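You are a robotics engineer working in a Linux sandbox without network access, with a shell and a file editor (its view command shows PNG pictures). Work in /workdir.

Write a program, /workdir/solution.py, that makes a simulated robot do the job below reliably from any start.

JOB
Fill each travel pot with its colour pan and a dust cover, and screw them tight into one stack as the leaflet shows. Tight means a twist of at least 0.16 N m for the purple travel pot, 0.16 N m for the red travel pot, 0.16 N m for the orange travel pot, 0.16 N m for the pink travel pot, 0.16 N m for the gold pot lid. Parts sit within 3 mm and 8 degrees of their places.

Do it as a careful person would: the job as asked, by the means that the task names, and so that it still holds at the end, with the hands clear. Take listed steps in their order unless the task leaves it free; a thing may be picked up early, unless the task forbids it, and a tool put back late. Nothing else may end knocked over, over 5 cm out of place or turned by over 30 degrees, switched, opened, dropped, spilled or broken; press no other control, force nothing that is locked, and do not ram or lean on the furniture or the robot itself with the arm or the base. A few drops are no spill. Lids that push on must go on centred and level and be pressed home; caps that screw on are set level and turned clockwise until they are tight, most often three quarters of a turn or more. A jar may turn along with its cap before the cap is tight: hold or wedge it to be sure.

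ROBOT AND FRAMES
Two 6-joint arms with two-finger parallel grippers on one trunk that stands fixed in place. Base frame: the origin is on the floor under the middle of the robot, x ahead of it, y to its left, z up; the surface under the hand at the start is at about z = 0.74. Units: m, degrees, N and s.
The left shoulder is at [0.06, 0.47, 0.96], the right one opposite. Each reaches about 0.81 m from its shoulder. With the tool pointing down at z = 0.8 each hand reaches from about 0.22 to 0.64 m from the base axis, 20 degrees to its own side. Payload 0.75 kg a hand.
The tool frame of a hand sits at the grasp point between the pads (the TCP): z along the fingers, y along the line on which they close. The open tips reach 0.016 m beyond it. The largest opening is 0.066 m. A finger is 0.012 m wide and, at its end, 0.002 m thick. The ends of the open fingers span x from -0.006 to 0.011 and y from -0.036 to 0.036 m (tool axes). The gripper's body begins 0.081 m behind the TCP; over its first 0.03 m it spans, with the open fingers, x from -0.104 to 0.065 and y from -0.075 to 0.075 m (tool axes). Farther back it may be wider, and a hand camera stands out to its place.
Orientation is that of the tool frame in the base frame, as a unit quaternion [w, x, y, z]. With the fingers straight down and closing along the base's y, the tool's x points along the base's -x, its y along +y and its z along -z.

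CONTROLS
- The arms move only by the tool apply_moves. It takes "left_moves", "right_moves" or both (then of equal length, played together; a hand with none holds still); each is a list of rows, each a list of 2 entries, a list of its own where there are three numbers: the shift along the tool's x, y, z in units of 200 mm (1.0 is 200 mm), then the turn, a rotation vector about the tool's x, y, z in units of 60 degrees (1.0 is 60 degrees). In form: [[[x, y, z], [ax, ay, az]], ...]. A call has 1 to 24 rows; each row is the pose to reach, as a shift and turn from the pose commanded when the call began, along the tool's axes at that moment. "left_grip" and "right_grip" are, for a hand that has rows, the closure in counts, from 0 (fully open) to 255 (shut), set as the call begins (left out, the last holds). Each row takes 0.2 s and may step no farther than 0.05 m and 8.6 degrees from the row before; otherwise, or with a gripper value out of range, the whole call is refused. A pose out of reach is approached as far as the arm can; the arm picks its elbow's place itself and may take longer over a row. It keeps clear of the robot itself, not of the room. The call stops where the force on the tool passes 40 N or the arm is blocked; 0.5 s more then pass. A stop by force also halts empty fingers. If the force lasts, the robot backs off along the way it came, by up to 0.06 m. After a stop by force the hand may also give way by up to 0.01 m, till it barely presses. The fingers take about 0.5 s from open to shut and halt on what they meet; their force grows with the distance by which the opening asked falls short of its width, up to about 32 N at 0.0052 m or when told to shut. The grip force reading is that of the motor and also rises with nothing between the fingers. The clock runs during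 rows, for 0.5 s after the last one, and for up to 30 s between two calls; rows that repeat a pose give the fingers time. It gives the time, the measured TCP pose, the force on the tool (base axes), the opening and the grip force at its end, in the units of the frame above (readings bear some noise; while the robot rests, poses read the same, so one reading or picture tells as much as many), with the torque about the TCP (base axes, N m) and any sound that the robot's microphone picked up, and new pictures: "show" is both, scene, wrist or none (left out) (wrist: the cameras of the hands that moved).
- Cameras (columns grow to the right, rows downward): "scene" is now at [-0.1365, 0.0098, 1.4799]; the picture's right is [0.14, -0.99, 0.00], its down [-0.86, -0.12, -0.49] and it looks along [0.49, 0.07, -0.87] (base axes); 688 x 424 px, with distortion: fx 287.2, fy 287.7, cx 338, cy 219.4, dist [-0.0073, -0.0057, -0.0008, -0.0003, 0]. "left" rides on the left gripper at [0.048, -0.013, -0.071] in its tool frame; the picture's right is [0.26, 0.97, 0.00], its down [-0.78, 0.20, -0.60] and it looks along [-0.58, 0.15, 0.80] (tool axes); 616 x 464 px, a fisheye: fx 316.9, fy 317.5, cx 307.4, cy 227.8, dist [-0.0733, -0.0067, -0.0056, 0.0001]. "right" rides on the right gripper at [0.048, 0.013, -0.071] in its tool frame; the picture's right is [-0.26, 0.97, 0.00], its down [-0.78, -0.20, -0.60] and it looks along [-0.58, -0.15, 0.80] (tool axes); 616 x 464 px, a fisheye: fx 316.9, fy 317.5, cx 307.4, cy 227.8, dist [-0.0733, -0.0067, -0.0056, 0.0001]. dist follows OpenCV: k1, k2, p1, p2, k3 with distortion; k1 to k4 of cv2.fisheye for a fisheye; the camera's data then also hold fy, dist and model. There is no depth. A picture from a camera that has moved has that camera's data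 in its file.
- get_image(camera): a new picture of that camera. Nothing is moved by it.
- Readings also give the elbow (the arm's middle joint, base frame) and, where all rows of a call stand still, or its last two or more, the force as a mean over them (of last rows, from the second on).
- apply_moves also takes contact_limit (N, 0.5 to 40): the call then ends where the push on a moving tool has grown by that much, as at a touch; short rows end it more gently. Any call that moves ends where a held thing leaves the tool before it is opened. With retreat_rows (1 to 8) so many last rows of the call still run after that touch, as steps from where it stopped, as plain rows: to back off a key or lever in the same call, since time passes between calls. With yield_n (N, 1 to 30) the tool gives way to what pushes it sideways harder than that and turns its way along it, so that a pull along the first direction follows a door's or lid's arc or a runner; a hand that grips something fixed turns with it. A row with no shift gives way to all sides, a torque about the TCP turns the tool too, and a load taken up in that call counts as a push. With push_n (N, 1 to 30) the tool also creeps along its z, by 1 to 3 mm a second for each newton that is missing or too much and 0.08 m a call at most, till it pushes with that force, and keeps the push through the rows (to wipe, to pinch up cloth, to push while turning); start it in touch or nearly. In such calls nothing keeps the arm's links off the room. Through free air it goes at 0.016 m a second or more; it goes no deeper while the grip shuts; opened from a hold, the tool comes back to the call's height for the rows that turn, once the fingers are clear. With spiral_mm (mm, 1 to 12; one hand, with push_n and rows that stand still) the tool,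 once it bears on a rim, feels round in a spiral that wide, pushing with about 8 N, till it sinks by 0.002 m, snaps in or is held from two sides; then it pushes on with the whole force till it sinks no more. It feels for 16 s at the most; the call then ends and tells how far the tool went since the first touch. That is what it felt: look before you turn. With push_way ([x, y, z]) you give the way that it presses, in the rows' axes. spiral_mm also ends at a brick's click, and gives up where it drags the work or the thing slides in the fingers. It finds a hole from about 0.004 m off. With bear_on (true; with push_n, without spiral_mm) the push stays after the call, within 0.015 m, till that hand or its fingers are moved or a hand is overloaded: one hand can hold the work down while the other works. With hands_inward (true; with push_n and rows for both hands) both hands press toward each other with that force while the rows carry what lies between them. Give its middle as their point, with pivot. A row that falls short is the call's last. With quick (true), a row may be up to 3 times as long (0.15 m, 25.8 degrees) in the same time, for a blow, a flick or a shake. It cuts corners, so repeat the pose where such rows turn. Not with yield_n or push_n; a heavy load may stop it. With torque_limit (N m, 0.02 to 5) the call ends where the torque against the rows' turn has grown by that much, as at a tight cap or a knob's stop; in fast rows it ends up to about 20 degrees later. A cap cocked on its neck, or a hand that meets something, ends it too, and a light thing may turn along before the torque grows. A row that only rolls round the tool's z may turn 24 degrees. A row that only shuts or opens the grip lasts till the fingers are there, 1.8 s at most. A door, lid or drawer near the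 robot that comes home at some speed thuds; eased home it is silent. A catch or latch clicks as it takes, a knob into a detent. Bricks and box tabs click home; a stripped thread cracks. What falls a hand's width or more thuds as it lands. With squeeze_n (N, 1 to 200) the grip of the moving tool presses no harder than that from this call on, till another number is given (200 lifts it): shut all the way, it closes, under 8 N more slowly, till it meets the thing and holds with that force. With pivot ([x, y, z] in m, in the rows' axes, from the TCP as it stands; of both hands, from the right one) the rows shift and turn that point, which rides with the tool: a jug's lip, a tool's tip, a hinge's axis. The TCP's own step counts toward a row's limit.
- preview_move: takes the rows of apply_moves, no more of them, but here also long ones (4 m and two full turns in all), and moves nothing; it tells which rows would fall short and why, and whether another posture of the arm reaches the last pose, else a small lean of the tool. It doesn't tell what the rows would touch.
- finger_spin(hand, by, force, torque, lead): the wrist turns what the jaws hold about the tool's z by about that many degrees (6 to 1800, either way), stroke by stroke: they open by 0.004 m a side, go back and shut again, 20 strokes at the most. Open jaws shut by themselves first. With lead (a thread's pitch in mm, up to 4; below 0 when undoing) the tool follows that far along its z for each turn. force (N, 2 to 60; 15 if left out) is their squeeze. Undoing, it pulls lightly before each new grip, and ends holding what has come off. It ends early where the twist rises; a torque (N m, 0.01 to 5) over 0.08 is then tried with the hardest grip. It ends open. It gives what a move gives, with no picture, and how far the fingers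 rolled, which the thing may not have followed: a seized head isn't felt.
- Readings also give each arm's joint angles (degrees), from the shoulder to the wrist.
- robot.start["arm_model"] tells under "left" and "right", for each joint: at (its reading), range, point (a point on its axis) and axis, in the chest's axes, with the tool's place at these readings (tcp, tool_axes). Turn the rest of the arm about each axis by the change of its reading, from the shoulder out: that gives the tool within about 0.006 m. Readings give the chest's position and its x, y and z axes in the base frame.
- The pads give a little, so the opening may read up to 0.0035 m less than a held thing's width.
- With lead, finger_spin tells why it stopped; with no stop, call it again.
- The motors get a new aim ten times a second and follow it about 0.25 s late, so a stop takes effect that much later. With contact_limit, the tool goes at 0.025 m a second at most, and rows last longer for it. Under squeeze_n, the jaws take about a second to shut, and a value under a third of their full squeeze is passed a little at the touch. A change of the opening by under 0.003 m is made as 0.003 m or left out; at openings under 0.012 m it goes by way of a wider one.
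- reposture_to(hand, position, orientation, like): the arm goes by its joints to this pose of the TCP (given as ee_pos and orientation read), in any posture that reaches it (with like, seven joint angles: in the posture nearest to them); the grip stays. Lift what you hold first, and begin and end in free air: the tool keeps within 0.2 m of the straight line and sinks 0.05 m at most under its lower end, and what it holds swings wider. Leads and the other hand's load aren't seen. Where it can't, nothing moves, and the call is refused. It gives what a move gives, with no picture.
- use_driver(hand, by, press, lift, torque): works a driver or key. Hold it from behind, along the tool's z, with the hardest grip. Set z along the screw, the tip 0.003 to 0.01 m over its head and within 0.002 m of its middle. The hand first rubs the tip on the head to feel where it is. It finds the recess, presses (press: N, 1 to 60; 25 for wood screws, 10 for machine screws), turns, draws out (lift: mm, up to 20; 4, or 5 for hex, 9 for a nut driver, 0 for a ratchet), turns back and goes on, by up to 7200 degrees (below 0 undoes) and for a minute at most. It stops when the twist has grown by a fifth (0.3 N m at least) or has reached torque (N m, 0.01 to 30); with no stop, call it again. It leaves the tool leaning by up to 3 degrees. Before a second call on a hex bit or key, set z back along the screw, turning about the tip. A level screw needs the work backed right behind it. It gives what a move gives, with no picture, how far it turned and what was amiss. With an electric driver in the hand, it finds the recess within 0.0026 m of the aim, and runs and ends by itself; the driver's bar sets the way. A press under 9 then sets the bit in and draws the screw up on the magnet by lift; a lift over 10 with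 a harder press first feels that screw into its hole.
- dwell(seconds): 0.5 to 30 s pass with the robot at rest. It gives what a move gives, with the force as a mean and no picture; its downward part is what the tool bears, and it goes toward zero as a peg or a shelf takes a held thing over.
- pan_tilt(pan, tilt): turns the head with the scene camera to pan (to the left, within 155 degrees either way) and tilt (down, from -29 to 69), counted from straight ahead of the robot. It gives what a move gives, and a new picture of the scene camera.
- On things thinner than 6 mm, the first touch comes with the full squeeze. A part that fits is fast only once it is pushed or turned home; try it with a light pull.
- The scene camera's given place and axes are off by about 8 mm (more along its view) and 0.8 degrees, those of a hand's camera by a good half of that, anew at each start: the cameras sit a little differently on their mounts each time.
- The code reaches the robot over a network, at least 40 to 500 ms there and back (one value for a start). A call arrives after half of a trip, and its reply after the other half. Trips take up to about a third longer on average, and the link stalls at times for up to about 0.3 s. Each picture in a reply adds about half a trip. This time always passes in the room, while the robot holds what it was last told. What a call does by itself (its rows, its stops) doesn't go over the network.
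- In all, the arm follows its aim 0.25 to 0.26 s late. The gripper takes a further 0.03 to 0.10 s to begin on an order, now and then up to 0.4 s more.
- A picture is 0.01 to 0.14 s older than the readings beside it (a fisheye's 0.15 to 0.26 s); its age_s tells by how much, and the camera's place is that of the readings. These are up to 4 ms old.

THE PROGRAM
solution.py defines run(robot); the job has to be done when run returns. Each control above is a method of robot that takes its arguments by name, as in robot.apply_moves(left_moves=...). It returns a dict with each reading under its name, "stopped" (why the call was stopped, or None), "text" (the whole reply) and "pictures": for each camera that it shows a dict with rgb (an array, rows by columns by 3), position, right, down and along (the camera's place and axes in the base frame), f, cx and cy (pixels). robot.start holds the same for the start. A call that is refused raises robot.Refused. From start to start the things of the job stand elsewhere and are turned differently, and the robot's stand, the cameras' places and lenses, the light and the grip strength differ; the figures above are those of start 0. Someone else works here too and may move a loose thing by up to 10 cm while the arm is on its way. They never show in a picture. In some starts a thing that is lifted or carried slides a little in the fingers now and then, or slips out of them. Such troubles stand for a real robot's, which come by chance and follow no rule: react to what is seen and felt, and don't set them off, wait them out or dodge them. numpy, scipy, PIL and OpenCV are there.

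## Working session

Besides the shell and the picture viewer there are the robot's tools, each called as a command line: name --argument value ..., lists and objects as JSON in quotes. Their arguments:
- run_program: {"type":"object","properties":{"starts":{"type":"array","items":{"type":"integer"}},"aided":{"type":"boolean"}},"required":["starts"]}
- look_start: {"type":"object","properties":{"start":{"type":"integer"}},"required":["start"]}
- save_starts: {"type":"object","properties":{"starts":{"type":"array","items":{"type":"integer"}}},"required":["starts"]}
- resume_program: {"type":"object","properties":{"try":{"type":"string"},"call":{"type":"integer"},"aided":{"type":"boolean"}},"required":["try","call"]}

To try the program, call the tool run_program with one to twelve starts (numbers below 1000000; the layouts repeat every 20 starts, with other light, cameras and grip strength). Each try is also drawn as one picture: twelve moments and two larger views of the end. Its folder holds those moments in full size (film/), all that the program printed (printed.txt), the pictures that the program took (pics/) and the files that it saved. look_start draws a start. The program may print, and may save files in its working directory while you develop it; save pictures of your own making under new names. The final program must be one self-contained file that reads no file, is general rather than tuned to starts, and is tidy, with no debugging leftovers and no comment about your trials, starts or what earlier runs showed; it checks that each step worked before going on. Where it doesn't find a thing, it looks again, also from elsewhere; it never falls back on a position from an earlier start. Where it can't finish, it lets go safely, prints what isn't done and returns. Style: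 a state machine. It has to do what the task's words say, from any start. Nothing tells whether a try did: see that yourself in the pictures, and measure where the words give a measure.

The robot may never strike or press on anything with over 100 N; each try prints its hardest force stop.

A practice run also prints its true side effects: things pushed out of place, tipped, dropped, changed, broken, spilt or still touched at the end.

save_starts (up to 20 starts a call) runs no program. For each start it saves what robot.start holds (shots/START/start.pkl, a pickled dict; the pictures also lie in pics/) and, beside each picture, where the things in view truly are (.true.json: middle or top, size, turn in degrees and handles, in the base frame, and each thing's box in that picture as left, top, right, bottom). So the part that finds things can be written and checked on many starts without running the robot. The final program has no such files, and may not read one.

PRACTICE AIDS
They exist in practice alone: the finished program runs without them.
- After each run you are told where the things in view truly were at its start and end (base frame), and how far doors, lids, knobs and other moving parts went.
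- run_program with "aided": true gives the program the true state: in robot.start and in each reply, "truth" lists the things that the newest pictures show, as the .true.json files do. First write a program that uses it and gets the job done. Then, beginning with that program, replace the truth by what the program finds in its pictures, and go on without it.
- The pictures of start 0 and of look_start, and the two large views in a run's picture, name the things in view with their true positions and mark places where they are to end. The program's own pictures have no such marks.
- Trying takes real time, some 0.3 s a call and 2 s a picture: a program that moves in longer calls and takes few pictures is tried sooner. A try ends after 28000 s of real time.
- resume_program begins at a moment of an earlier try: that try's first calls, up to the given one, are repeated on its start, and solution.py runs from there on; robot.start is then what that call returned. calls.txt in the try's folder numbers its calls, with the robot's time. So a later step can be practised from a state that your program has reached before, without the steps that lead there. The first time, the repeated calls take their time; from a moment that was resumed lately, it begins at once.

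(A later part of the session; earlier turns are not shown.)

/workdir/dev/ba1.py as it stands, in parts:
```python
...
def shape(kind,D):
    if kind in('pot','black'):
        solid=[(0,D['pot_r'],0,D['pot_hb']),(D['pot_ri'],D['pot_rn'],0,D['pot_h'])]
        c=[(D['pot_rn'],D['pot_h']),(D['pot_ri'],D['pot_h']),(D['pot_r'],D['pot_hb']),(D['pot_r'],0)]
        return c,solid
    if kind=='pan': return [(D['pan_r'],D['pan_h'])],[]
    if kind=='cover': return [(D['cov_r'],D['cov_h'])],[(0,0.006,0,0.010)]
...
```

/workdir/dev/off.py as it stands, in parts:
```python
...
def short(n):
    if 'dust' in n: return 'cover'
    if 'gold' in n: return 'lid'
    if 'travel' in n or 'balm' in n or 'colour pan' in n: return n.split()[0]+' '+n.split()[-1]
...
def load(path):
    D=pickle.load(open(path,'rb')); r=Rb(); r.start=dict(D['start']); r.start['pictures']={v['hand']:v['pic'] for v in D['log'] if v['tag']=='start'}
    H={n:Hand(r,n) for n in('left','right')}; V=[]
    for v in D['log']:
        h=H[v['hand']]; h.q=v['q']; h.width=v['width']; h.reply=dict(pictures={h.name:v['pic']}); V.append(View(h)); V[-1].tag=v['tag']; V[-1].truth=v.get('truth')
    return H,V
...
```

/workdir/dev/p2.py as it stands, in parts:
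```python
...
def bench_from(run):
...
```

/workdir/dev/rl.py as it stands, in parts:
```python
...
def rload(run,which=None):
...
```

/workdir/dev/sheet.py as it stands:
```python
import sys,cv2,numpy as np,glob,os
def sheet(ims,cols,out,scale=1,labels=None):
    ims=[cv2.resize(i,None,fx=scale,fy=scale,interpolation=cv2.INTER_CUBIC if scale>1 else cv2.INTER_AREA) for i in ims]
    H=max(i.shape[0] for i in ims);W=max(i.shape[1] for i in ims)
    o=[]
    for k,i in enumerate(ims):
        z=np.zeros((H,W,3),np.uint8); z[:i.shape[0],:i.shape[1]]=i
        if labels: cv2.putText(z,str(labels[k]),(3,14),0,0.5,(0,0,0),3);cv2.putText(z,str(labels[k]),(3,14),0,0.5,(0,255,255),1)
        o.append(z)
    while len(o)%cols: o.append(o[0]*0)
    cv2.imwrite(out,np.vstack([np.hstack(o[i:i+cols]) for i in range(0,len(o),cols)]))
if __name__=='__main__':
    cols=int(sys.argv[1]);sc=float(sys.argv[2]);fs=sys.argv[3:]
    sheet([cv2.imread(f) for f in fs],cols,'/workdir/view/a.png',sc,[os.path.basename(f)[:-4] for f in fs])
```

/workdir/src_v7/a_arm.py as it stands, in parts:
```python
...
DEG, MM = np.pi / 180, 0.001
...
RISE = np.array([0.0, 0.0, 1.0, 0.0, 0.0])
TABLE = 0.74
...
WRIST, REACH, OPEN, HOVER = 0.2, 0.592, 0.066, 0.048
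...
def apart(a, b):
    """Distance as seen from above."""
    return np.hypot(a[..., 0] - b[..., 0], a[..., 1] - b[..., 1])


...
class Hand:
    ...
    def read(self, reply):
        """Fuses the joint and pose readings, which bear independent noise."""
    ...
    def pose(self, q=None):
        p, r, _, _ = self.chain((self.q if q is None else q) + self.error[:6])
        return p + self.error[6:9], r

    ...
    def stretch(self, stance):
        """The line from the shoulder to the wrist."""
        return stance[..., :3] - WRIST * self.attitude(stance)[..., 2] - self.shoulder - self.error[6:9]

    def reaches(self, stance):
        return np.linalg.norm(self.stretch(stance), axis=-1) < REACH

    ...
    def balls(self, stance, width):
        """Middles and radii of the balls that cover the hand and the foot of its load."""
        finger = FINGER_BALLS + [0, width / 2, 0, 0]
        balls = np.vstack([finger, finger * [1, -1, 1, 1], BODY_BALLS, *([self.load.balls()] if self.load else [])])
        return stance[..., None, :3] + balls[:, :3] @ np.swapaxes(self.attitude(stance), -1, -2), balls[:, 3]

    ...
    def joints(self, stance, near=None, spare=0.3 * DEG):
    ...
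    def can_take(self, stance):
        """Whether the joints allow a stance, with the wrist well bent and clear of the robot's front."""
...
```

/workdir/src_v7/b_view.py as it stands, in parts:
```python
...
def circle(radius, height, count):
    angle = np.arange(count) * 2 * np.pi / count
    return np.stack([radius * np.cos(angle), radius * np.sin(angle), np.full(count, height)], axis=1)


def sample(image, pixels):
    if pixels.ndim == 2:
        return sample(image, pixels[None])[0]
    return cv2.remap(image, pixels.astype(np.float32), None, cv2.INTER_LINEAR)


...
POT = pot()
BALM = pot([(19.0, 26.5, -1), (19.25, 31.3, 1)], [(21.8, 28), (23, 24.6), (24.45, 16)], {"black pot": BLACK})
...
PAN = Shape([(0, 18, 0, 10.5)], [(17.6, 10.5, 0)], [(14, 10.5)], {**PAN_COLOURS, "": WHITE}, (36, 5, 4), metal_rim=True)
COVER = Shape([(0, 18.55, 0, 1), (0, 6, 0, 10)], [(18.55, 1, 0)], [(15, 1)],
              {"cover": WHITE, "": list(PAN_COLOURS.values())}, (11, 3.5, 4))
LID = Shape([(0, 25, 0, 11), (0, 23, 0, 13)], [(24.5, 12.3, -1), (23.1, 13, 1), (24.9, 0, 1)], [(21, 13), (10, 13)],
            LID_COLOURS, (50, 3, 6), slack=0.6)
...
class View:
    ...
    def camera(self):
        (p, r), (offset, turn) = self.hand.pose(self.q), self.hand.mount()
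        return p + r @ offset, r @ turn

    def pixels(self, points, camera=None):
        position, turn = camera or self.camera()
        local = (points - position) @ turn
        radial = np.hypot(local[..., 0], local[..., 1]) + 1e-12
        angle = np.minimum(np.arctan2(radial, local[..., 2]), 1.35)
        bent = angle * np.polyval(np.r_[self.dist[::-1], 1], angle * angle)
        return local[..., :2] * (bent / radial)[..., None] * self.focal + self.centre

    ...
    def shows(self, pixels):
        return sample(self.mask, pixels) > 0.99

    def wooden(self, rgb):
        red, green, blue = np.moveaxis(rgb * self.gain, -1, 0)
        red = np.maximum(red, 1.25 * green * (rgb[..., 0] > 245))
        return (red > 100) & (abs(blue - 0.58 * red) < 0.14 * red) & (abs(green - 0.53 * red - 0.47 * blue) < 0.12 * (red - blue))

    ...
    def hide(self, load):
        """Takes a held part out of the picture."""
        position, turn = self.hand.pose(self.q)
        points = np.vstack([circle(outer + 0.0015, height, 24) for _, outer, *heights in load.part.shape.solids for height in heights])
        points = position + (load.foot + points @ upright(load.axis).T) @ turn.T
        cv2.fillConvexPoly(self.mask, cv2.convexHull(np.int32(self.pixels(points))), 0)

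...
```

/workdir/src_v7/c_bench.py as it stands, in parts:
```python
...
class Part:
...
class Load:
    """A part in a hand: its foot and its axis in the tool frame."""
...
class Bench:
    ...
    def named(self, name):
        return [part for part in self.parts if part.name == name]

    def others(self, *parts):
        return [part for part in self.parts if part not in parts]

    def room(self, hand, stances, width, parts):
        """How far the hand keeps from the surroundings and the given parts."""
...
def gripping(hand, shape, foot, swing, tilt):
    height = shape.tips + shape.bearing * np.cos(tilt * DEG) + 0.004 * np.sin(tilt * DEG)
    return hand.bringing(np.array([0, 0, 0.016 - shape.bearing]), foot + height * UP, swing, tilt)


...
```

View /workdir/runs/040_start81011/film.png

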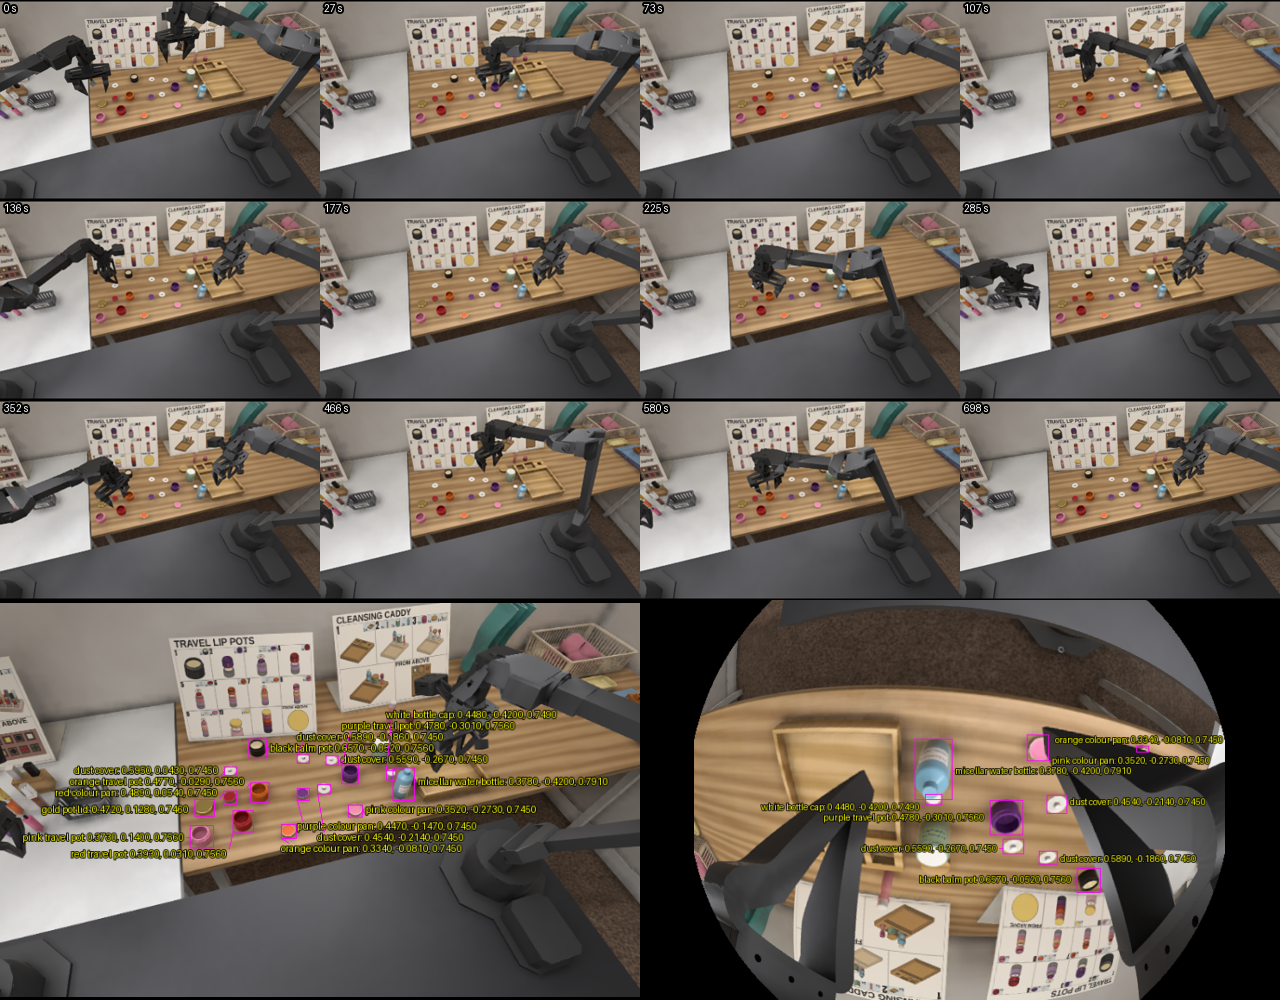

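```bash
cd /workdir; cat dev/p2.py; cat dev/off.py | head -40; cat dev/ed.py; cat dev/lay.py
```

```text
# planner dry run from a logged try: python3 dev/p2.py 025_start3/ [noise draws]
sys_argv=__import__('sys').argv
exec(open('dev/rl.py').read().split("if __name__")[0])
import os,copy
SH={'pot':POT,'pan':PAN,'cover':COVER,'lid':LID}
def mk(n,p): return Part(n,BALM if 'black' in n else SH[n.split()[-1]],p.copy())
def bench_from(run):
    c='dev/cache_'+run.strip('/')+'.pkl'
    H,V=rload(run,lambda k,v:v['tag'] in('start','survey') and not os.path.exists(c))
    D=pickle.load(open(glob.glob(f'runs/{run}log.pkl')[0],'rb'))['log']
    first=next(v for v in D if v['parts'])
    parts=[mk(n,p) for n,p in first['parts']]
    if os.path.exists(c):
        b=Bench.__new__(Bench); b.__dict__.update(pickle.load(open(c,'rb'))); b.parts=parts
    else:
        for v in V.values(): v.mask_fingers()
        b=Bench(list(V.values()),parts); b.field=np.float32(b.field); pickle.dump({k:v for k,v in b.__dict__.items() if k!='parts'},open(c,'wb'))
    return H,b,D
class Dry(Job):
    def __init__(s,H,b,noise=0,seed=0):
        s.hands=list(H.values()); s.bench=b; s.done=0; s.stack=None; s.out=[]; s.caught=False; s.noise=noise; s.rng=np.random.default_rng(seed); s.troubles=0
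    def pick(s,hand,part,st): s.held=part; s.out.append(f'{hand.name[0]}:{part.name}@{st[3]:.0f}/{st[4]:.0f}')
    def put(s,hand,spot,swing): s.held.place=spot.copy(); s.out[-1]+=f'->{(1000*spot[:2]).astype(int)}'
    def set_on(s):
        s.bench.parts.remove(s.held)
        if s.held.shape in (POT,LID):
            s.note_thread(True)
            s.stack.place=s.stack.place+np.r_[s.rng.normal(0,s.noise,2),0]
            h=s.bench.hold_height(s.holder,s.stack.place,s.bench.others(s.stack),TABLE+PITCH*pots_on(s.done+1)-0.016); s.out.append(f'H{h and round(h,3)}')
        s.done+=1; s.caught=False
        return s.fetch
    fill=set_on
    def finish(s): pass
def dry(H,b,noise=0,seed=0):
    b=copy.copy(b); rng=np.random.default_rng(seed); b.parts=[mk(p.name,p.place+np.r_[rng.normal(0,noise/2,2),0]) for p in b.parts]
    j=Dry(H,b,noise,seed); st=j.choose_site; t=time.time(); err=''
    try:
        while st and len(j.out)<60: st=st()
    except Trouble as e: err='TROUBLE %s at %d'%(e,j.done)
    return j,f"{err} {j.builder and j.builder.name} {j.site is not None and (1000*j.site[:2]).astype(int)} moves {sum('->' in o for o in j.out)} {time.time()-t:.0f}s "+' '.join(o for o in j.out if '->' in o or o[0]=='H')
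if __name__=='__main__' and len(sys.argv)>1:
    H,b,D=bench_from(sys.argv[1])
    for seed in range(int(sys.argv[2]) if len(sys.argv)>2 else 1): print(dry(H,b,0.002*(seed>0),seed)[1])
import pickle,sys,time,glob
sys.path.insert(0,'dev')
for f in sorted(glob.glob(__import__('os').environ.get('SRC','src')+'/[a-c]_*.py')): exec(compile(open(f).read(),f,'exec'))
from sheet import sheet
np.set_printoptions(precision=2,suppress=True,linewidth=200)
LAY=pickle.load(open('dev/layouts.pkl','rb'))
def short(n):
    if 'dust' in n: return 'cover'
    if 'gold' in n: return 'lid'
    if 'travel' in n or 'balm' in n or 'colour pan' in n: return n.split()[0]+' '+n.split()[-1]
class Rb: pass
def load(path):
    D=pickle.load(open(path,'rb')); r=Rb(); r.start=dict(D['start']); r.start['pictures']={v['hand']:v['pic'] for v in D['log'] if v['tag']=='start'}
    H={n:Hand(r,n) for n in('left','right')}; V=[]
    for v in D['log']:
        h=H[v['hand']]; h.q=v['q']; h.width=v['width']; h.reply=dict(pictures={h.name:v['pic']}); V.append(View(h)); V[-1].tag=v['tag']; V[-1].truth=v.get('truth')
    return H,V
def overlay(v,fits,sc=1,extra=None):
    im=cv2.cvtColor(np.uint8(np.clip(v.image,0,255)),cv2.COLOR_RGB2BGR); 
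    im[v.mask<0.5]=im[v.mask<0.5]*0.8+[40,0,0]
    im=cv2.resize(im,None,fx=sc,fy=sc,interpolation=cv2.INTER_CUBIC)
    for f in fits:
        side=unit(cross(f.axis,np.array([1.,0,0]))); T=np.array([cross(side,f.axis),side,f.axis]).T
        P=f.shape.outline(T.T@(v.camera()[0]-f.place),int(30*sc))@T.T+f.place
        uv=(v.pixels(P)+0.5)*sc-0.5
        for u in uv: cv2.circle(im,tuple(np.round(u*16).astype(int).tolist()),8,(0,255,0),-1,cv2.LINE_AA,4)
        cv2.putText(im,'%s %.2f'%(f.name,f.support),tuple((uv.min(0)-[0,4]).astype(int).tolist()),0,0.45,(255,0,0),1,cv2.LINE_AA)
    return im
def sub(p,pairs):
    s=open(p).read()
    for a,b in pairs:
        assert s.count(a)==1,(p,a,s.count(a))
        s=s.replace(a,b)
    open(p,'w').write(s)
def cut(p,a,b,new):
    s=open(p).read(); i=s.index(a); j=s.index(b,i); open(p,'w').write(s[:i]+new+s[j:])
exec(open('dev/off.py').read())
COL={'purple':(160,50,120),'red':(30,30,200),'orange':(0,130,255),'pink':(180,130,255),'black':(0,0,0),'cover':(200,200,200),'lid':(0,215,255)}
def draw(s,S=420,marks=()):
    im=np.full((int(0.62*S),int(1.1*S),3),255,np.uint8)
    f=lambda p:(int((0.55-p[1])*S),int((0.82-p[0])*S))
    for sd in (1,-1):
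        cv2.circle(im,f((0.06,0.47*sd)),int(0.59*S),(200,230,200),1)
    cv2.line(im,f((0.2,0)),f((0.8,0)),(230,230,230))
    for x in LAY[s]:
        n=short(x['name'])
        if n: cv2.circle(im,f(x['centre']),int(x['size'][0]/2*S),COL[n.split()[0]],-1 if 'pan' not in n else 2)
        else:
            cv2.circle(im,f(x['centre']),int(min(x['size'][:2])/2*S),(255,100,0),1); cv2.putText(im,x['name'][:9],f(x['centre']),0,0.3,(255,100,0))
    for p,c in marks: cv2.drawMarker(im,f(p),c,cv2.MARKER_CROSS,12,2)
    cv2.putText(im,str(s),(4,16),0,0.6,(0,0,0)); cv2.rectangle(im,(0,0),im.shape[1::-1],(0,0,0))
    return im
if __name__=='__main__':
    sheet([draw(s) for s in range(20)],4,'view/a.png',1)
```

```bash
cd /workdir; cat > dev/r1.py <<'E'
exec(open('dev/p2.py').read().split("if __name__=='__main__' and len(sys.argv)>1")[0])
H,b,D=bench_from('041_start81011/')
for n,h in H.items():
    print(n,'err',h.error[:6]/DEG,h.error[6:9]*1000,'limits',h.limits.T/DEG, 'shoulder',h.shoulder)
    P=h.points
    print('links',np.linalg.norm(P[2]-P[1]),np.linalg.norm(P[4]-P[2]),np.linalg.norm(h.tcp-P[4]))
h=H['right']; part=b.named('black pot')[0]; print(part.place); part.place=np.array([0.657,-0.052,TABLE])
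for tilt in (39,45,50,55,58):
  for sw in (-20,-10,0,10,20):
    st=gripping(h,part.shape,part.place,np.array([float(sw)]),tilt)
    print(tilt,sw,'z %.1f'%(1000*(st[0,2]-TABLE)),'stretch %.3f %.3f'%(np.linalg.norm(h.stretch(st)),np.linalg.norm(h.stretch(st+HOVER*RISE))),'room',1000*b.room(h,st,part.shape.opening,b.others(part)),1000*b.room(h,st+HOVER*RISE,OPEN,b.others(part)),h.can_take(st[0]))
    if sw==0:
        try: print('   q',h.joints(st[0])/DEG)
        except Trouble as e: print(e)
i=np.round((part.place-b.CORNER)/b.CELL).astype(int)
print(np.round(b.heights[i[0]-4:i[0]+22:2,i[1]-12:i[1]+13:2]*1000).astype(int))
E
python3 dev/r1.py; python3 - <<'E'
import pickle,numpy as np
L=pickle.load(open('/workdir/dev/layouts.pkl','rb'))
for s in range(20):
    d=[(min(np.hypot(x['centre'][0]-0.06,x['centre'][1]-sd*0.47) for sd in(1,-1)),x['name']) for x in L[s] if any(k in x['name'] for k in('dust','gold','travel','balm','colour pan'))]
    print(s,[(round(a,3),n) for a,n in sorted(d)[-2:]])
E
```

```text
left err [-0.51 -0.1   0.    1.57  0.52 -0.96] [ 0.04  1.14 -0.14] limits [[-175. -104.    2. -175. -105. -175.]
 [ 175.   70.  178.  175.  126.  175.]] shoulder [0.06 0.47 0.96]
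links 0.305819243998804 0.2999862830197408 0.19972636280671613
right err [-0.25 -0.15  0.46  1.14 -0.73 -2.57] [-0.04 -1.14  0.41] limits [[-175. -104.    2. -175. -105. -175.]
 [ 175.   70.  178.  175.  126.  175.]] shoulder [ 0.06 -0.47  0.96]
links 0.30587244073306114 0.30001209975599313 0.19972468550482184
[ 0.61 -0.08  0.74]
39 -20 z 19.0 stretch 0.612 0.610 room [32.55] [60.29] False
39 -10 z 19.0 stretch 0.605 0.603 room [35.8] [57.45] False
39 0 z 19.0 stretch 0.603 0.601 room [31.55] [54.36] False
a joint is at its end
39 10 z 19.0 stretch 0.605 0.603 room [28.09] [51.68] False
39 20 z 19.0 stretch 0.612 0.610 room [25.95] [49.15] False
45 -20 z 18.1 stretch 0.599 0.596 room [28.95] [60.06] False
45 -10 z 18.1 stretch 0.591 0.588 room [35.28] [57.16] False
45 0 z 18.1 stretch 0.588 0.585 room [31.1] [54.08] False
a joint is at its end
45 10 z 18.1 stretch 0.591 0.588 room [27.72] [51.] False
45 20 z 18.1 stretch 0.599 0.596 room [25.01] [48.65] False
50 -20 z 17.3 stretch 0.590 0.586 room [25.95] [59.85] False
50 -10 z 17.3 stretch 0.581 0.577 room [33.61] [56.62] False
50 0 z 17.3 stretch 0.578 0.574 room [30.77] [53.49] False
   q [35.35 69.15 45.48 -1.42 15.84  2.85]
50 10 z 17.3 stretch 0.581 0.577 room [27.48] [50.45] False
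50 20 z 17.3 stretch 0.590 0.585 room [23.28] [48.23] False
55 -20 z 16.5 stretch 0.582 0.577 room [23.04] [59.22] False
55 -10 z 16.5 stretch 0.573 0.567 room [31.79] [56.1] False
55 0 z 16.5 stretch 0.569 0.564 room [30.51] [52.91] False
   q [35.35 68.24 50.58 -1.9   6.65  3.33]
55 10 z 16.5 stretch 0.573 0.567 room [23.07] [49.92] False
55 20 z 16.5 stretch 0.582 0.577 room [14.43] [47.82] False
58 -20 z 15.9 stretch 0.578 0.572 room [21.38] [56.66] False
58 -10 z 15.9 stretch 0.569 0.562 room [28.71] [55.8] False
58 0 z 15.9 stretch 0.565 0.559 room [28.05] [52.57] False
   q [35.35 68.12 52.89 -7.48  1.46  8.91]
58 10 z 15.9 stretch 0.568 0.562 room [19.9] [49.51] False
58 20 z 15.9 stretch 0.578 0.572 room [8.97] [47.37] False
[[ 0  0  0  0  0  0  0  0  0  0  0  0  0]
 [ 0  0  0  0  0  0  0  0  0  0  0  0  0]
 [ 0  0  0  0  0  0  0  0  0  0  0  0  0]
 [ 0  0  0  0  0  0  0  0  0  0  0  0  0]
 [ 0  0  0  0  0  0  0  0  0  0  0  0  0]
 [ 0  0  0  0  0  0  0  0  0  0  0  0  0]
 [ 0  0  0  0  0  0  0  0  0  0  0  0  0]
 [ 0  0  0  0  0  0  0  0  0  0  0  0  0]
 [14 14  7  7  7  0  0  0  0  0  0  0  0]
 [28 28 21 21 21 14 14  7  7  7  0  0  0]
 [42 42 35 35 35 28 28 21 21 21 14 14  7]
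 [56 56 49 49 49 42 42 35 35 35 28 28 21]
 [70 70 63 63 63 56 56 49 49 49 42 42 35]]
0 [(np.float64(0.609), 'pink travel pot'), (np.float64(0.625), 'red colour pan')]
1 [(np.float64(0.698), 'purple colour pan'), (np.float64(0.708), 'dust cover')]
2 [(np.float64(0.625), 'dust cover'), (np.float64(0.672), 'dust cover')]
3 [(np.float64(0.64), 'gold pot lid'), (np.float64(0.692), 'red travel pot')]
4 [(np.float64(0.622), 'pink travel pot'), (np.float64(0.692), 'orange travel pot')]
5 [(np.float64(0.659), 'dust cover'), (np.float64(0.682), 'pink travel pot')]
6 [(np.float64(0.646), 'gold pot lid'), (np.float64(0.665), 'orange colour pan')]
7 [(np.float64(0.642), 'pink colour pan'), (np.float64(0.663), 'orange travel pot')]
8 [(np.float64(0.629), 'red travel pot'), (np.float64(0.668), 'pink travel pot')]
9 [(np.float64(0.689), 'dust cover'), (np.float64(0.705), 'dust cover')]
10 [(np.float64(0.645), 'pink travel pot'), (np.float64(0.664), 'purple colour pan')]
11 [(np.float64(0.675), 'black balm pot'), (np.float64(0.685), 'dust cover')]
12 [(np.float64(0.644), 'dust cover'), (np.float64(0.662), 'purple colour pan')]
13 [(np.float64(0.653), 'pink colour pan'), (np.float64(0.708), 'orange travel pot')]
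14 [(np.float64(0.671), 'red travel pot'), (np.float64(0.709), 'gold pot lid')]
15 [(np.float64(0.611), 'pink travel pot'), (np.float64(0.659), 'purple colour pan')]
16 [(np.float64(0.663), 'orange colour pan'), (np.float64(0.676), 'orange travel pot')]
17 [(np.float64(0.635), 'purple travel pot'), (np.float64(0.659), 'gold pot lid')]
18 [(np.float64(0.654), 'dust cover'), (np.float64(0.659), 'red colour pan')]
19 [(np.float64(0.682), 'purple travel pot'), (np.float64(0.707), 'dust cover')]
```

```bash
cd /workdir; nproc; cat > dev/w1.py <<'E'
exec(open('dev/rl.py').read().split("if __name__")[0])
runs=sorted(r+'/' for r in os.listdir('runs') if r[:3] in('033','034','035','036','037') and os.path.exists(f'runs/{r}/log.pkl'))
a,n=int(sys.argv[1]),int(sys.argv[2]); rng=np.random.default_rng(0); out=[]
for r in runs[a::n]:
    H,V=rload(r,lambda k,v:v['tag'] in('pick','put') and v['parts'] and v['truth'])
    for k,v in list(V.items())[::2]:
        L=v.log; h=v.hand; cam=v.camera()[0]
        T=[t for t in L['truth'] if 'centre' in t]
        if L['load']:
            ld=Load.__new__(Load); nm=L['load'][0]; ld.part=Part(nm,BALM if 'black' in nm else {'pot':POT,'pan':PAN,'cover':COVER,'lid':LID}[nm.split()[-1]],None); ld.foot,ld.axis=L['load'][1:]; v.hide(ld)
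        P=[(nm,p) for nm,p in L['parts'] if not (L['load'] and L['load'][0]==nm and nm!='cover')]
        xs=np.array([p for _,p in P])
        def share(s,rad=0.031):
            pts=s+np.vstack([circle(rr,0,int(rr*1500)) for rr in np.arange(0.003,rad,0.004)]); px=v.pixels(pts); sh=v.shows(px)
            return (1-v.wooden(sample(v.image,px))[sh].mean() if sh.sum()>40 else np.nan), sh.mean()
        p,R=h.pose(v.q)
        for _ in range(40):
            s=np.r_[(cam+R[:,2]*(cam[2]-TABLE)/-R[2,2])[:2]+rng.uniform(-0.07,0.07,2),TABLE]
            if not(xs[:,0].min()<s[0]<xs[:,0].max() and xs[:,1].min()<s[1]<xs[:,1].max()): continue
            if min(apart(np.array(t['centre']),s)-max(t['size'][:2])/2 for t in T)<0.025+0.016 or apart(xs,s).min()<0.06: continue
            out.append(('free',r,k,*share(s),s))
        if not L['load']:
            nm,pl=min(P,key=lambda q:apart(q[1],p)); rad={'pot':.025,'pan':.018,'cover':.0185,'lid':.025}[nm.split()[-1]]
            if min(apart(np.array(t['centre']),pl) for t in T)<0.006:
                for _ in range(6):
                    an=rng.uniform(0,7); s=pl+(rad+0.025-0.005)*np.array([np.cos(an),np.sin(an),0]); out.append((nm,r,k,*share(s),s))
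                out.append(('C '+nm,r,k,*share(pl),pl))
pickle.dump(out,open(f'/tmp/w1_{a}.pkl','wb'))
E
for i in 0 1; do python3 dev/w1.py $i 2 & done; wait
python3 - <<'E'
import pickle,numpy as np
O=sum([pickle.load(open(f'/tmp/w1_{a}.pkl','rb')) for a in range(2)],[])
print(len(set(o[1] for o in O)),'runs')
for n in sorted(set(o[0] for o in O)):
    s=np.array([o[3] for o in O if o[0]==n and o[4]>0.6]); s=s[~np.isnan(s)]
    if len(s): print(f'{n:14s}',len(s),np.round(np.percentile(s,[0,1,10,50,90,99,99.9,100]),3))
F=sorted([o for o in O if o[0]=='free' and o[4]>0.4 and o[3]>0.02],key=lambda o:-o[3]); seen=set()
for o in F:
    if (o[1],o[2]) not in seen and len(seen)<25: seen.add((o[1],o[2])); print(o[1:5],o[5].round(3))
E
```

```text
2
22 runs
C black pot    17 [0.649 0.658 0.736 0.844 0.873 0.909 0.915 0.916]
C cover        52 [0.422 0.422 0.422 0.429 0.442 0.469 0.479 0.481]
C lid          14 [0.604 0.611 0.681 0.821 0.862 0.864 0.864 0.864]
C orange pan   5 [0.169 0.18  0.283 0.468 0.486 0.493 0.493 0.494]
C orange pot   19 [0.825 0.826 0.857 0.883 0.907 0.943 0.948 0.948]
C pink pan     11 [0.442 0.442 0.448 0.474 0.481 0.486 0.487 0.487]
C pink pot     12 [0.864 0.865 0.877 0.896 0.921 0.945 0.948 0.948]
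C purple pan   4 [0.468 0.468 0.471 0.481 0.494 0.499 0.5   0.5  ]
C purple pot   34 [0.864 0.868 0.879 0.896 0.972 0.994 0.999 1.   ]
C red pan      17 [0.448 0.449 0.455 0.468 0.481 0.491 0.493 0.494]
C red pot      3 [0.883 0.883 0.886 0.896 0.896 0.896 0.896 0.896]
black pot      96 [0.043 0.049 0.064 0.187 0.417 0.556 0.622 0.63 ]
cover          307 [0.045 0.052 0.059 0.073 0.097 0.283 0.447 0.483]
free           391 [0.    0.    0.    0.    0.    0.142 0.397 0.447]
lid            82 [0.039 0.052 0.065 0.123 0.232 0.346 0.385 0.389]
orange pan     30 [0.015 0.015 0.026 0.104 0.198 0.256 0.259 0.26 ]
orange pot     111 [0.066 0.07  0.078 0.275 0.412 0.991 1.    1.   ]
pink pan       66 [0.026 0.026 0.04  0.098 0.166 0.227 0.227 0.227]
pink pot       67 [0.058 0.067 0.088 0.274 0.386 0.462 0.508 0.513]
purple pan     24 [0.034 0.037 0.045 0.091 0.208 0.247 0.247 0.247]
purple pot     193 [0.071 0.077 0.098 0.252 0.545 0.89  0.938 0.948]
red pan        102 [0.    0.009 0.034 0.097 0.149 0.208 0.225 0.227]
red pot        18 [0.074 0.075 0.082 0.121 0.353 0.43  0.44  0.442]
('034_start202/', 12, np.float64(0.44666666666666666), np.float64(0.974025974025974)) [0.31  0.178 0.74 ]
('034_start379/', 59, np.float64(0.31818181818181823), np.float64(1.0)) [0.581 0.09  0.74 ]
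('037_start417/', 36, np.float64(0.06521739130434778), np.float64(0.5974025974025974)) [0.385 0.124 0.74 ]
('034_start372/', 61, np.float64(0.04210526315789476), np.float64(0.6168831168831169)) [0.323 0.34  0.74 ]
```

```bash
cd /workdir; cat > dev/r2.py <<'E'
exec(open('dev/p2.py').read().split("if __name__=='__main__' and len(sys.argv)>1")[0])
H,b,D=bench_from('041_start81011/')
h=H['right']
for nm,shape in (('pot',POT),('pan',PAN),('cover',COVER),('lid',LID)):
  print(nm)
  for tilt in (27,33,39,45,48,50,52,54,57):
    row=[]
    for d in np.arange(0.64,0.756,0.01):
        pl=h.shoulder*[1,1,0]+[d*np.cos(.6),d*np.sin(.6),TABLE]
        st=gripping(h,shape,pl,np.array([0.]),tilt)[0]
        try: q=h.joints(st,spare=-1)/DEG; row.append('%4.1f/%3.0f%s'%(q[1],q[4],'*' if h.can_take(st) and h.reaches(st) else ' ' if h.reaches(st) else '!'))
        except Trouble: row.append('    -    ')
    pts,r=h.balls(st,shape.opening); low=(pts[:,2]-r-TABLE)*1000
    print(tilt,' '.join(row),'low body %.0f'%low[28:].min())
print(np.arange(0.64,0.756,0.01))
E
python3 dev/r2.py
```

```text
pot
27 56.4/ 36* 58.7/ 39* 61.2/ 41* 64.1/ 44* 67.6/ 48  72.3/ 53!     -         -         -         -         -         -     low body 50
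33 54.0/ 25* 55.9/ 27* 58.0/ 29* 60.3/ 32* 62.9/ 35* 65.8/ 38* 69.4/ 42  74.7/ 47!     -         -         -         -     low body 41
39 52.6/ 14* 54.3/ 16* 56.1/ 18* 58.1/ 21* 60.2/ 23* 62.5/ 26* 65.2/ 28* 68.3/ 32  72.3/ 36! 79.2/ 43!     -         -     low body 32
45 52.0/  4  53.5/  6  55.2/  8  56.9/ 10  58.8/ 12  60.8/ 14* 63.0/ 17* 65.4/ 20* 68.3/ 23  71.8/ 27  76.7/ 32!     -     low body 22
48 52.0/ -1  53.5/  1  55.0/  3  56.7/  5  58.4/  7  60.3/  9  62.4/ 11  64.6/ 14  67.2/ 17* 70.2/ 20  74.1/ 24! 80.3/ 31! low body 17
50 52.1/ -4  53.5/ -3  55.0/ -1  56.6/  1  58.3/  3  60.2/  6  62.1/  8  64.3/ 10  66.7/ 13  69.5/ 16  72.9/ 20  77.7/ 25! low body 13
52 52.3/ -8  53.7/ -6  55.2/ -4  56.7/ -2  58.3/ -0  60.1/  2  62.0/  4  64.1/  7  66.4/  9  69.0/ 12  72.1/ 16  76.2/ 20! low body 10
54 52.6/-11  53.9/ -9  55.3/ -7  56.8/ -5  58.4/ -3  60.1/ -1  62.0/  1  64.0/  3  66.2/  6  68.7/  9  71.6/ 12  75.2/ 16  low body 6
57 53.2/-16  54.4/-14  55.8/-12  57.2/-10  58.8/ -8  60.4/ -6  62.1/ -4  64.0/ -2      -     68.4/  4  71.1/  7  74.3/ 10  low body 1
pan
27 55.5/ 35* 57.7/ 38* 60.2/ 40* 62.9/ 43* 66.1/ 46* 70.2/ 51! 78.0/ 59!     -         -         -         -         -     low body 51
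33 53.1/ 24* 55.0/ 26* 57.0/ 29* 59.2/ 31* 61.6/ 33* 64.4/ 36* 67.6/ 40  71.9/ 44!     -         -         -         -     low body 42
39 51.6/ 14  53.3/ 15* 55.0/ 17* 56.9/ 20* 59.0/ 22* 61.2/ 24* 63.7/ 27* 66.5/ 30* 70.0/ 34  74.8/ 39!     -         -     low body 33
45 51.0/  3  52.5/  5  54.1/  7  55.8/  9  57.6/ 11  59.5/ 13  61.6/ 16* 63.9/ 18* 66.5/ 21* 69.6/ 24  73.5/ 29! 80.2/ 36! low body 23
48 51.0/ -2  52.4/ -0  54.0/  2  55.5/  4  57.2/  6  59.0/  8  61.0/ 10  63.1/ 13  65.5/ 15* 68.2/ 18  71.5/ 22  75.9/ 26! low body 18
50 51.1/ -5  52.5/ -4  54.0/ -2  55.5/  0  57.1/  2  58.9/  4  60.8/  7  62.8/  9  65.1/ 11  67.6/ 14  70.6/ 18  74.4/ 22! low body 14
52 51.3/ -9  52.7/ -7  54.1/ -5  55.6/ -3  57.2/ -1  58.8/  1  60.6/  3  62.6/  5  64.8/  8  67.2/ 11  70.0/ 14  73.4/ 17  low body 11
54 51.6/-12  52.9/-10  54.3/ -8  55.7/ -7  57.3/ -5  58.9/ -3  60.6/ -0  62.5/  2  64.6/  4  66.9/  7  69.5/ 10  72.6/ 13  low body 7
57 52.2/-17  53.4/-15  54.7/-13  56.1/-11  57.6/-10  59.1/ -8  60.8/ -5  62.6/ -3  64.5/ -1  66.7/  2  69.1/  5  71.9/  8  low body 2
cover
27 55.7/ 35* 57.9/ 38* 60.3/ 40* 63.0/ 43* 66.3/ 46* 70.4/ 51! 78.2/ 59!     -         -         -         -         -     low body 50
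33 53.3/ 24* 55.1/ 26* 57.2/ 28* 59.3/ 31* 61.8/ 33* 64.5/ 36* 67.8/ 40  72.1/ 44!     -         -         -         -     low body 41
39 51.8/ 13  53.5/ 15* 55.2/ 17* 57.1/ 19* 59.1/ 22* 61.4/ 24* 63.9/ 27* 66.7/ 30* 70.2/ 34  75.1/ 39!     -         -     low body 31
45 51.2/  3  52.7/  5  54.3/  7  56.0/  9  57.7/ 11  59.7/ 13  61.8/ 15* 64.1/ 18* 66.7/ 21* 69.8/ 24  73.7/ 28! 80.5/ 36! low body 21
48 51.2/ -2  52.7/ -0  54.2/  2  55.7/  4  57.4/  6  59.2/  8  61.2/ 10  63.3/ 12  65.7/ 15* 68.4/ 18  71.7/ 22  76.1/ 26! low body 16
50 51.3/ -5  52.7/ -4  54.2/ -2  55.7/  0  57.3/  2  59.1/  4  61.0/  6  63.0/  9  65.3/ 11  67.8/ 14  70.8/ 18  74.6/ 22! low body 13
52 51.5/ -9  52.9/ -7  54.3/ -5  55.8/ -3  57.4/ -1      -     60.9/  3  62.8/  5  65.0/  8  67.4/ 11  70.2/ 14  73.6/ 17  low body 9
54 51.8/-12  53.1/-10  54.5/ -9  55.9/ -7  57.5/ -5  59.1/ -3  60.8/ -1  62.7/  2  64.8/  4  67.1/  7  69.7/ 10  72.8/ 13  low body 6
57 52.4/-17  53.6/-15  55.0/-13  56.3/-12  57.8/-10  59.3/ -8  61.0/ -6  62.8/ -3  64.8/ -1  66.9/  2  69.3/  4  72.2/  8  low body 0
lid
27 56.0/ 35* 58.2/ 38* 60.6/ 40* 63.4/ 43* 66.6/ 47* 70.9/ 51!     -         -         -         -         -         -     low body 49
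33 53.5/ 24* 55.4/ 26* 57.4/ 29* 59.7/ 31* 62.1/ 34* 64.9/ 37* 68.3/ 40  72.8/ 45!     -         -         -         -     low body 40
39 52.1/ 14  53.7/ 16* 55.5/ 18* 57.4/ 20* 59.5/ 22* 61.7/ 24* 64.3/ 27* 67.2/ 30* 70.8/ 34  76.0/ 40!     -         -     low body 31
45 51.5/  3  53.0/  5  54.6/  7  56.3/  9  58.1/ 11  60.0/ 13  62.1/ 16* 64.5/ 18* 67.2/ 21* 70.3/ 25  74.5/ 29! 83.2/ 38! low body 21
48 51.5/ -2  52.9/ -0  54.5/  2  56.1/  4  57.8/  6  59.6/  8  61.6/ 10  63.7/ 13  66.2/ 15* 69.0/ 19  72.4/ 22  77.1/ 27! low body 16
50 51.6/ -5  53.0/ -3  54.5/ -2  56.0/  0  57.7/  2  59.4/  4  61.3/  7  63.4/  9  65.7/ 12  68.3/ 15  71.4/ 18  75.4/ 22! low body 12
52 51.8/ -9  53.2/ -7  54.6/ -5  56.1/ -3  57.7/ -1  59.4/  1  61.2/  3  63.2/  6  65.4/  8  67.9/ 11  70.7/ 14  74.3/ 18  low body 9
54 52.1/-12  53.4/-10  54.8/ -8  56.2/ -6  57.8/ -4  59.4/ -2  61.2/ -0  63.1/  2  65.2/  5  67.6/  7  70.2/ 10  73.5/ 14  low body 5
57 52.7/-17  53.9/-15  55.2/-13  56.6/-11  58.1/ -9  59.7/ -7  61.4/ -5  63.2/ -3  65.2/ -1  67.4/  2  69.9/  5  72.8/  8  low body -0
[0.64 0.65 0.66 0.67 0.68 0.69 0.7  0.71 0.72 0.73 0.74 0.75]
```

```bash
cd /workdir; python3 - <<'E'
import pickle,numpy as np
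L=pickle.load(open('/workdir/dev/layouts.pkl','rb')); rng=np.random.default_rng(0)
P=np.array([x['centre'][:2] for s in range(20) for x in L[s] if any(k in x['name'] for k in('dust','gold','travel','balm','colour pan'))])
print(P.min(0),P.max(0))
a=rng.uniform(0,2*np.pi,(len(P),400)); r=rng.uniform(0.04,0.1,a.shape)
Q=P[:,None]+np.stack([r*np.cos(a),r*np.sin(a)],-1)
d=np.hypot(Q[...,0]-0.06,0.47-abs(Q[...,1]))
for t in (0.717,0.73,0.74,0.75,0.76,0.78): print(t,(d>t).mean().round(4))
E
grep -l "not where it was" runs/03[3-9]*/printed.txt runs/04*/printed.txt | wc -l; ls -d runs/03[3-9]* runs/04* | wc -l
cat > dev/m1.py <<'E'
exec(open('dev/rl.py').read().split("if __name__")[0])
for r in sorted(os.listdir('runs')):
    if r<'023' or not os.path.exists(f'runs/{r}/log.pkl'): continue
    t=open(f'runs/{r}/trace.txt').read() if os.path.exists(f'runs/{r}/trace.txt') else ''
    if 'not where it was' not in t: continue
    D=pickle.load(open(f'runs/{r}/log.pkl','rb'))['log']
    prev={}; out=[]
    for k,v in enumerate(D):
        if not v.get('truth'): continue
        if v['tag']=='search' and v.get('parts'):
            for x in v['truth']:
                n=short(x['name'])
                if n and x['centre'][2]<0.76:
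                    c=np.array(x['centre']); old=[p for m,p in v['parts'] if m==n]
                    if old and min(apart(c,p) for p in old)>0.02 and (not v['stack'] is not None or apart(c,v['stack'])>0.03):
                        o=min(old,key=lambda p:apart(c,p)); s=f"{n} {o[:2].round(3)}->{c[:2].round(3)} by {apart(c,o):.3f} d {np.hypot(o[0]-.06,.47-abs(o[1])):.3f}->{np.hypot(c[0]-.06,.47-abs(c[1])):.3f}"
                        if n not in [q[0] for q in out]: out.append((n,s))
    print(r,*[s for _,s in out],sep=' | ')
E
python3 dev/m1.py
```

```text
[ 0.277 -0.396] [0.728 0.38 ]
0.717 0.0268
0.73 0.017
0.74 0.011
0.75 0.0065
0.76 0.0034
0.78 0.0008
19
63
023_start10 | black pot [0.46 0.01]->[0.47 0.08] by 0.066 d 0.607->0.565
023_start11 | pink pan [ 0.35 -0.27]->[ 0.33 -0.35] by 0.082 d 0.352->0.293
023_start14 | black pot [ 0.51 -0.05]->[ 0.56 -0.09] by 0.073 d 0.613->0.630
023_start8 | purple pot [ 0.28 -0.12]->[ 0.3  -0.18] by 0.063 d 0.412->0.374
024_start16 | orange pot [ 0.57 -0.04]->[ 0.57 -0.09] by 0.047 d 0.670->0.639
024_start18
024_start2 | pink pot [0.37 0.21]->[0.37 0.12] by 0.091 d 0.406->0.469
024_start3 | purple pot [ 0.4  -0.14]->[ 0.41 -0.18] by 0.046 d 0.474->0.451 | orange pan [ 0.5  -0.21]->[ 0.47 -0.23] by 0.037 d 0.515->0.478
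024_start4 | black pot [ 0.49 -0.16]->[ 0.54 -0.22] by 0.075 d 0.528->0.537
024_start9 | lid [ 0.37 -0.11]->[ 0.38 -0.14] by 0.031 d 0.479->0.461
025_start16 | red pot [0.34 0.23]->[0.29 0.19] by 0.068 d 0.365->0.362 | black pot [ 0.34 -0.19]->[ 0.43 -0.11] by 0.124 d 0.397->0.520
027_start130 | black pot [0.46 0.01]->[ 0.46 -0.04] by 0.055 d 0.607->0.586
027_start134 | orange pan [ 0.47 -0.26]->[ 0.4  -0.31] by 0.093 d 0.461->0.370
028_start200 | red pan [0.28 0.02]->[0.33 0.01] by 0.053 d 0.501->0.532
028_start201 | orange pan [ 0.55 -0.13]->[ 0.46 -0.14] by 0.092 d 0.601->0.520
028_start203 | purple pot [ 0.4  -0.14]->[ 0.33 -0.11] by 0.070 d 0.473->0.451
028_start204 | black pot [ 0.49 -0.16]->[ 0.52 -0.22] by 0.064 d 0.527->0.527
028_start205 | orange pan [ 0.33 -0.34]->[ 0.35 -0.42] by 0.078 d 0.299->0.300
034_start202 | black pot [ 0.53 -0.2 ]->[ 0.48 -0.18] by 0.059 d 0.543->0.510
034_start315 | cover [ 0.54 -0.21]->[ 0.57 -0.28] by 0.075 d 0.550->0.547
034_start321 | pink pot [0.45 0.07]->[0.36 0.05] by 0.097 d 0.557->0.511
034_start372 | red pot [0.46 0.08]->[0.37 0.06] by 0.099 d 0.559->0.511
037_start418 | cover [ 0.56 -0.04]->[0.48 0.01] by 0.090 d 0.657->0.621
041_start5015 | red pot [0.29 0.04]->[0.34 0.06] by 0.055 d 0.488->0.498
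041_start81011 | cover [ 0.59 -0.19]->[ 0.61 -0.28] by 0.099 d 0.599->0.586
```

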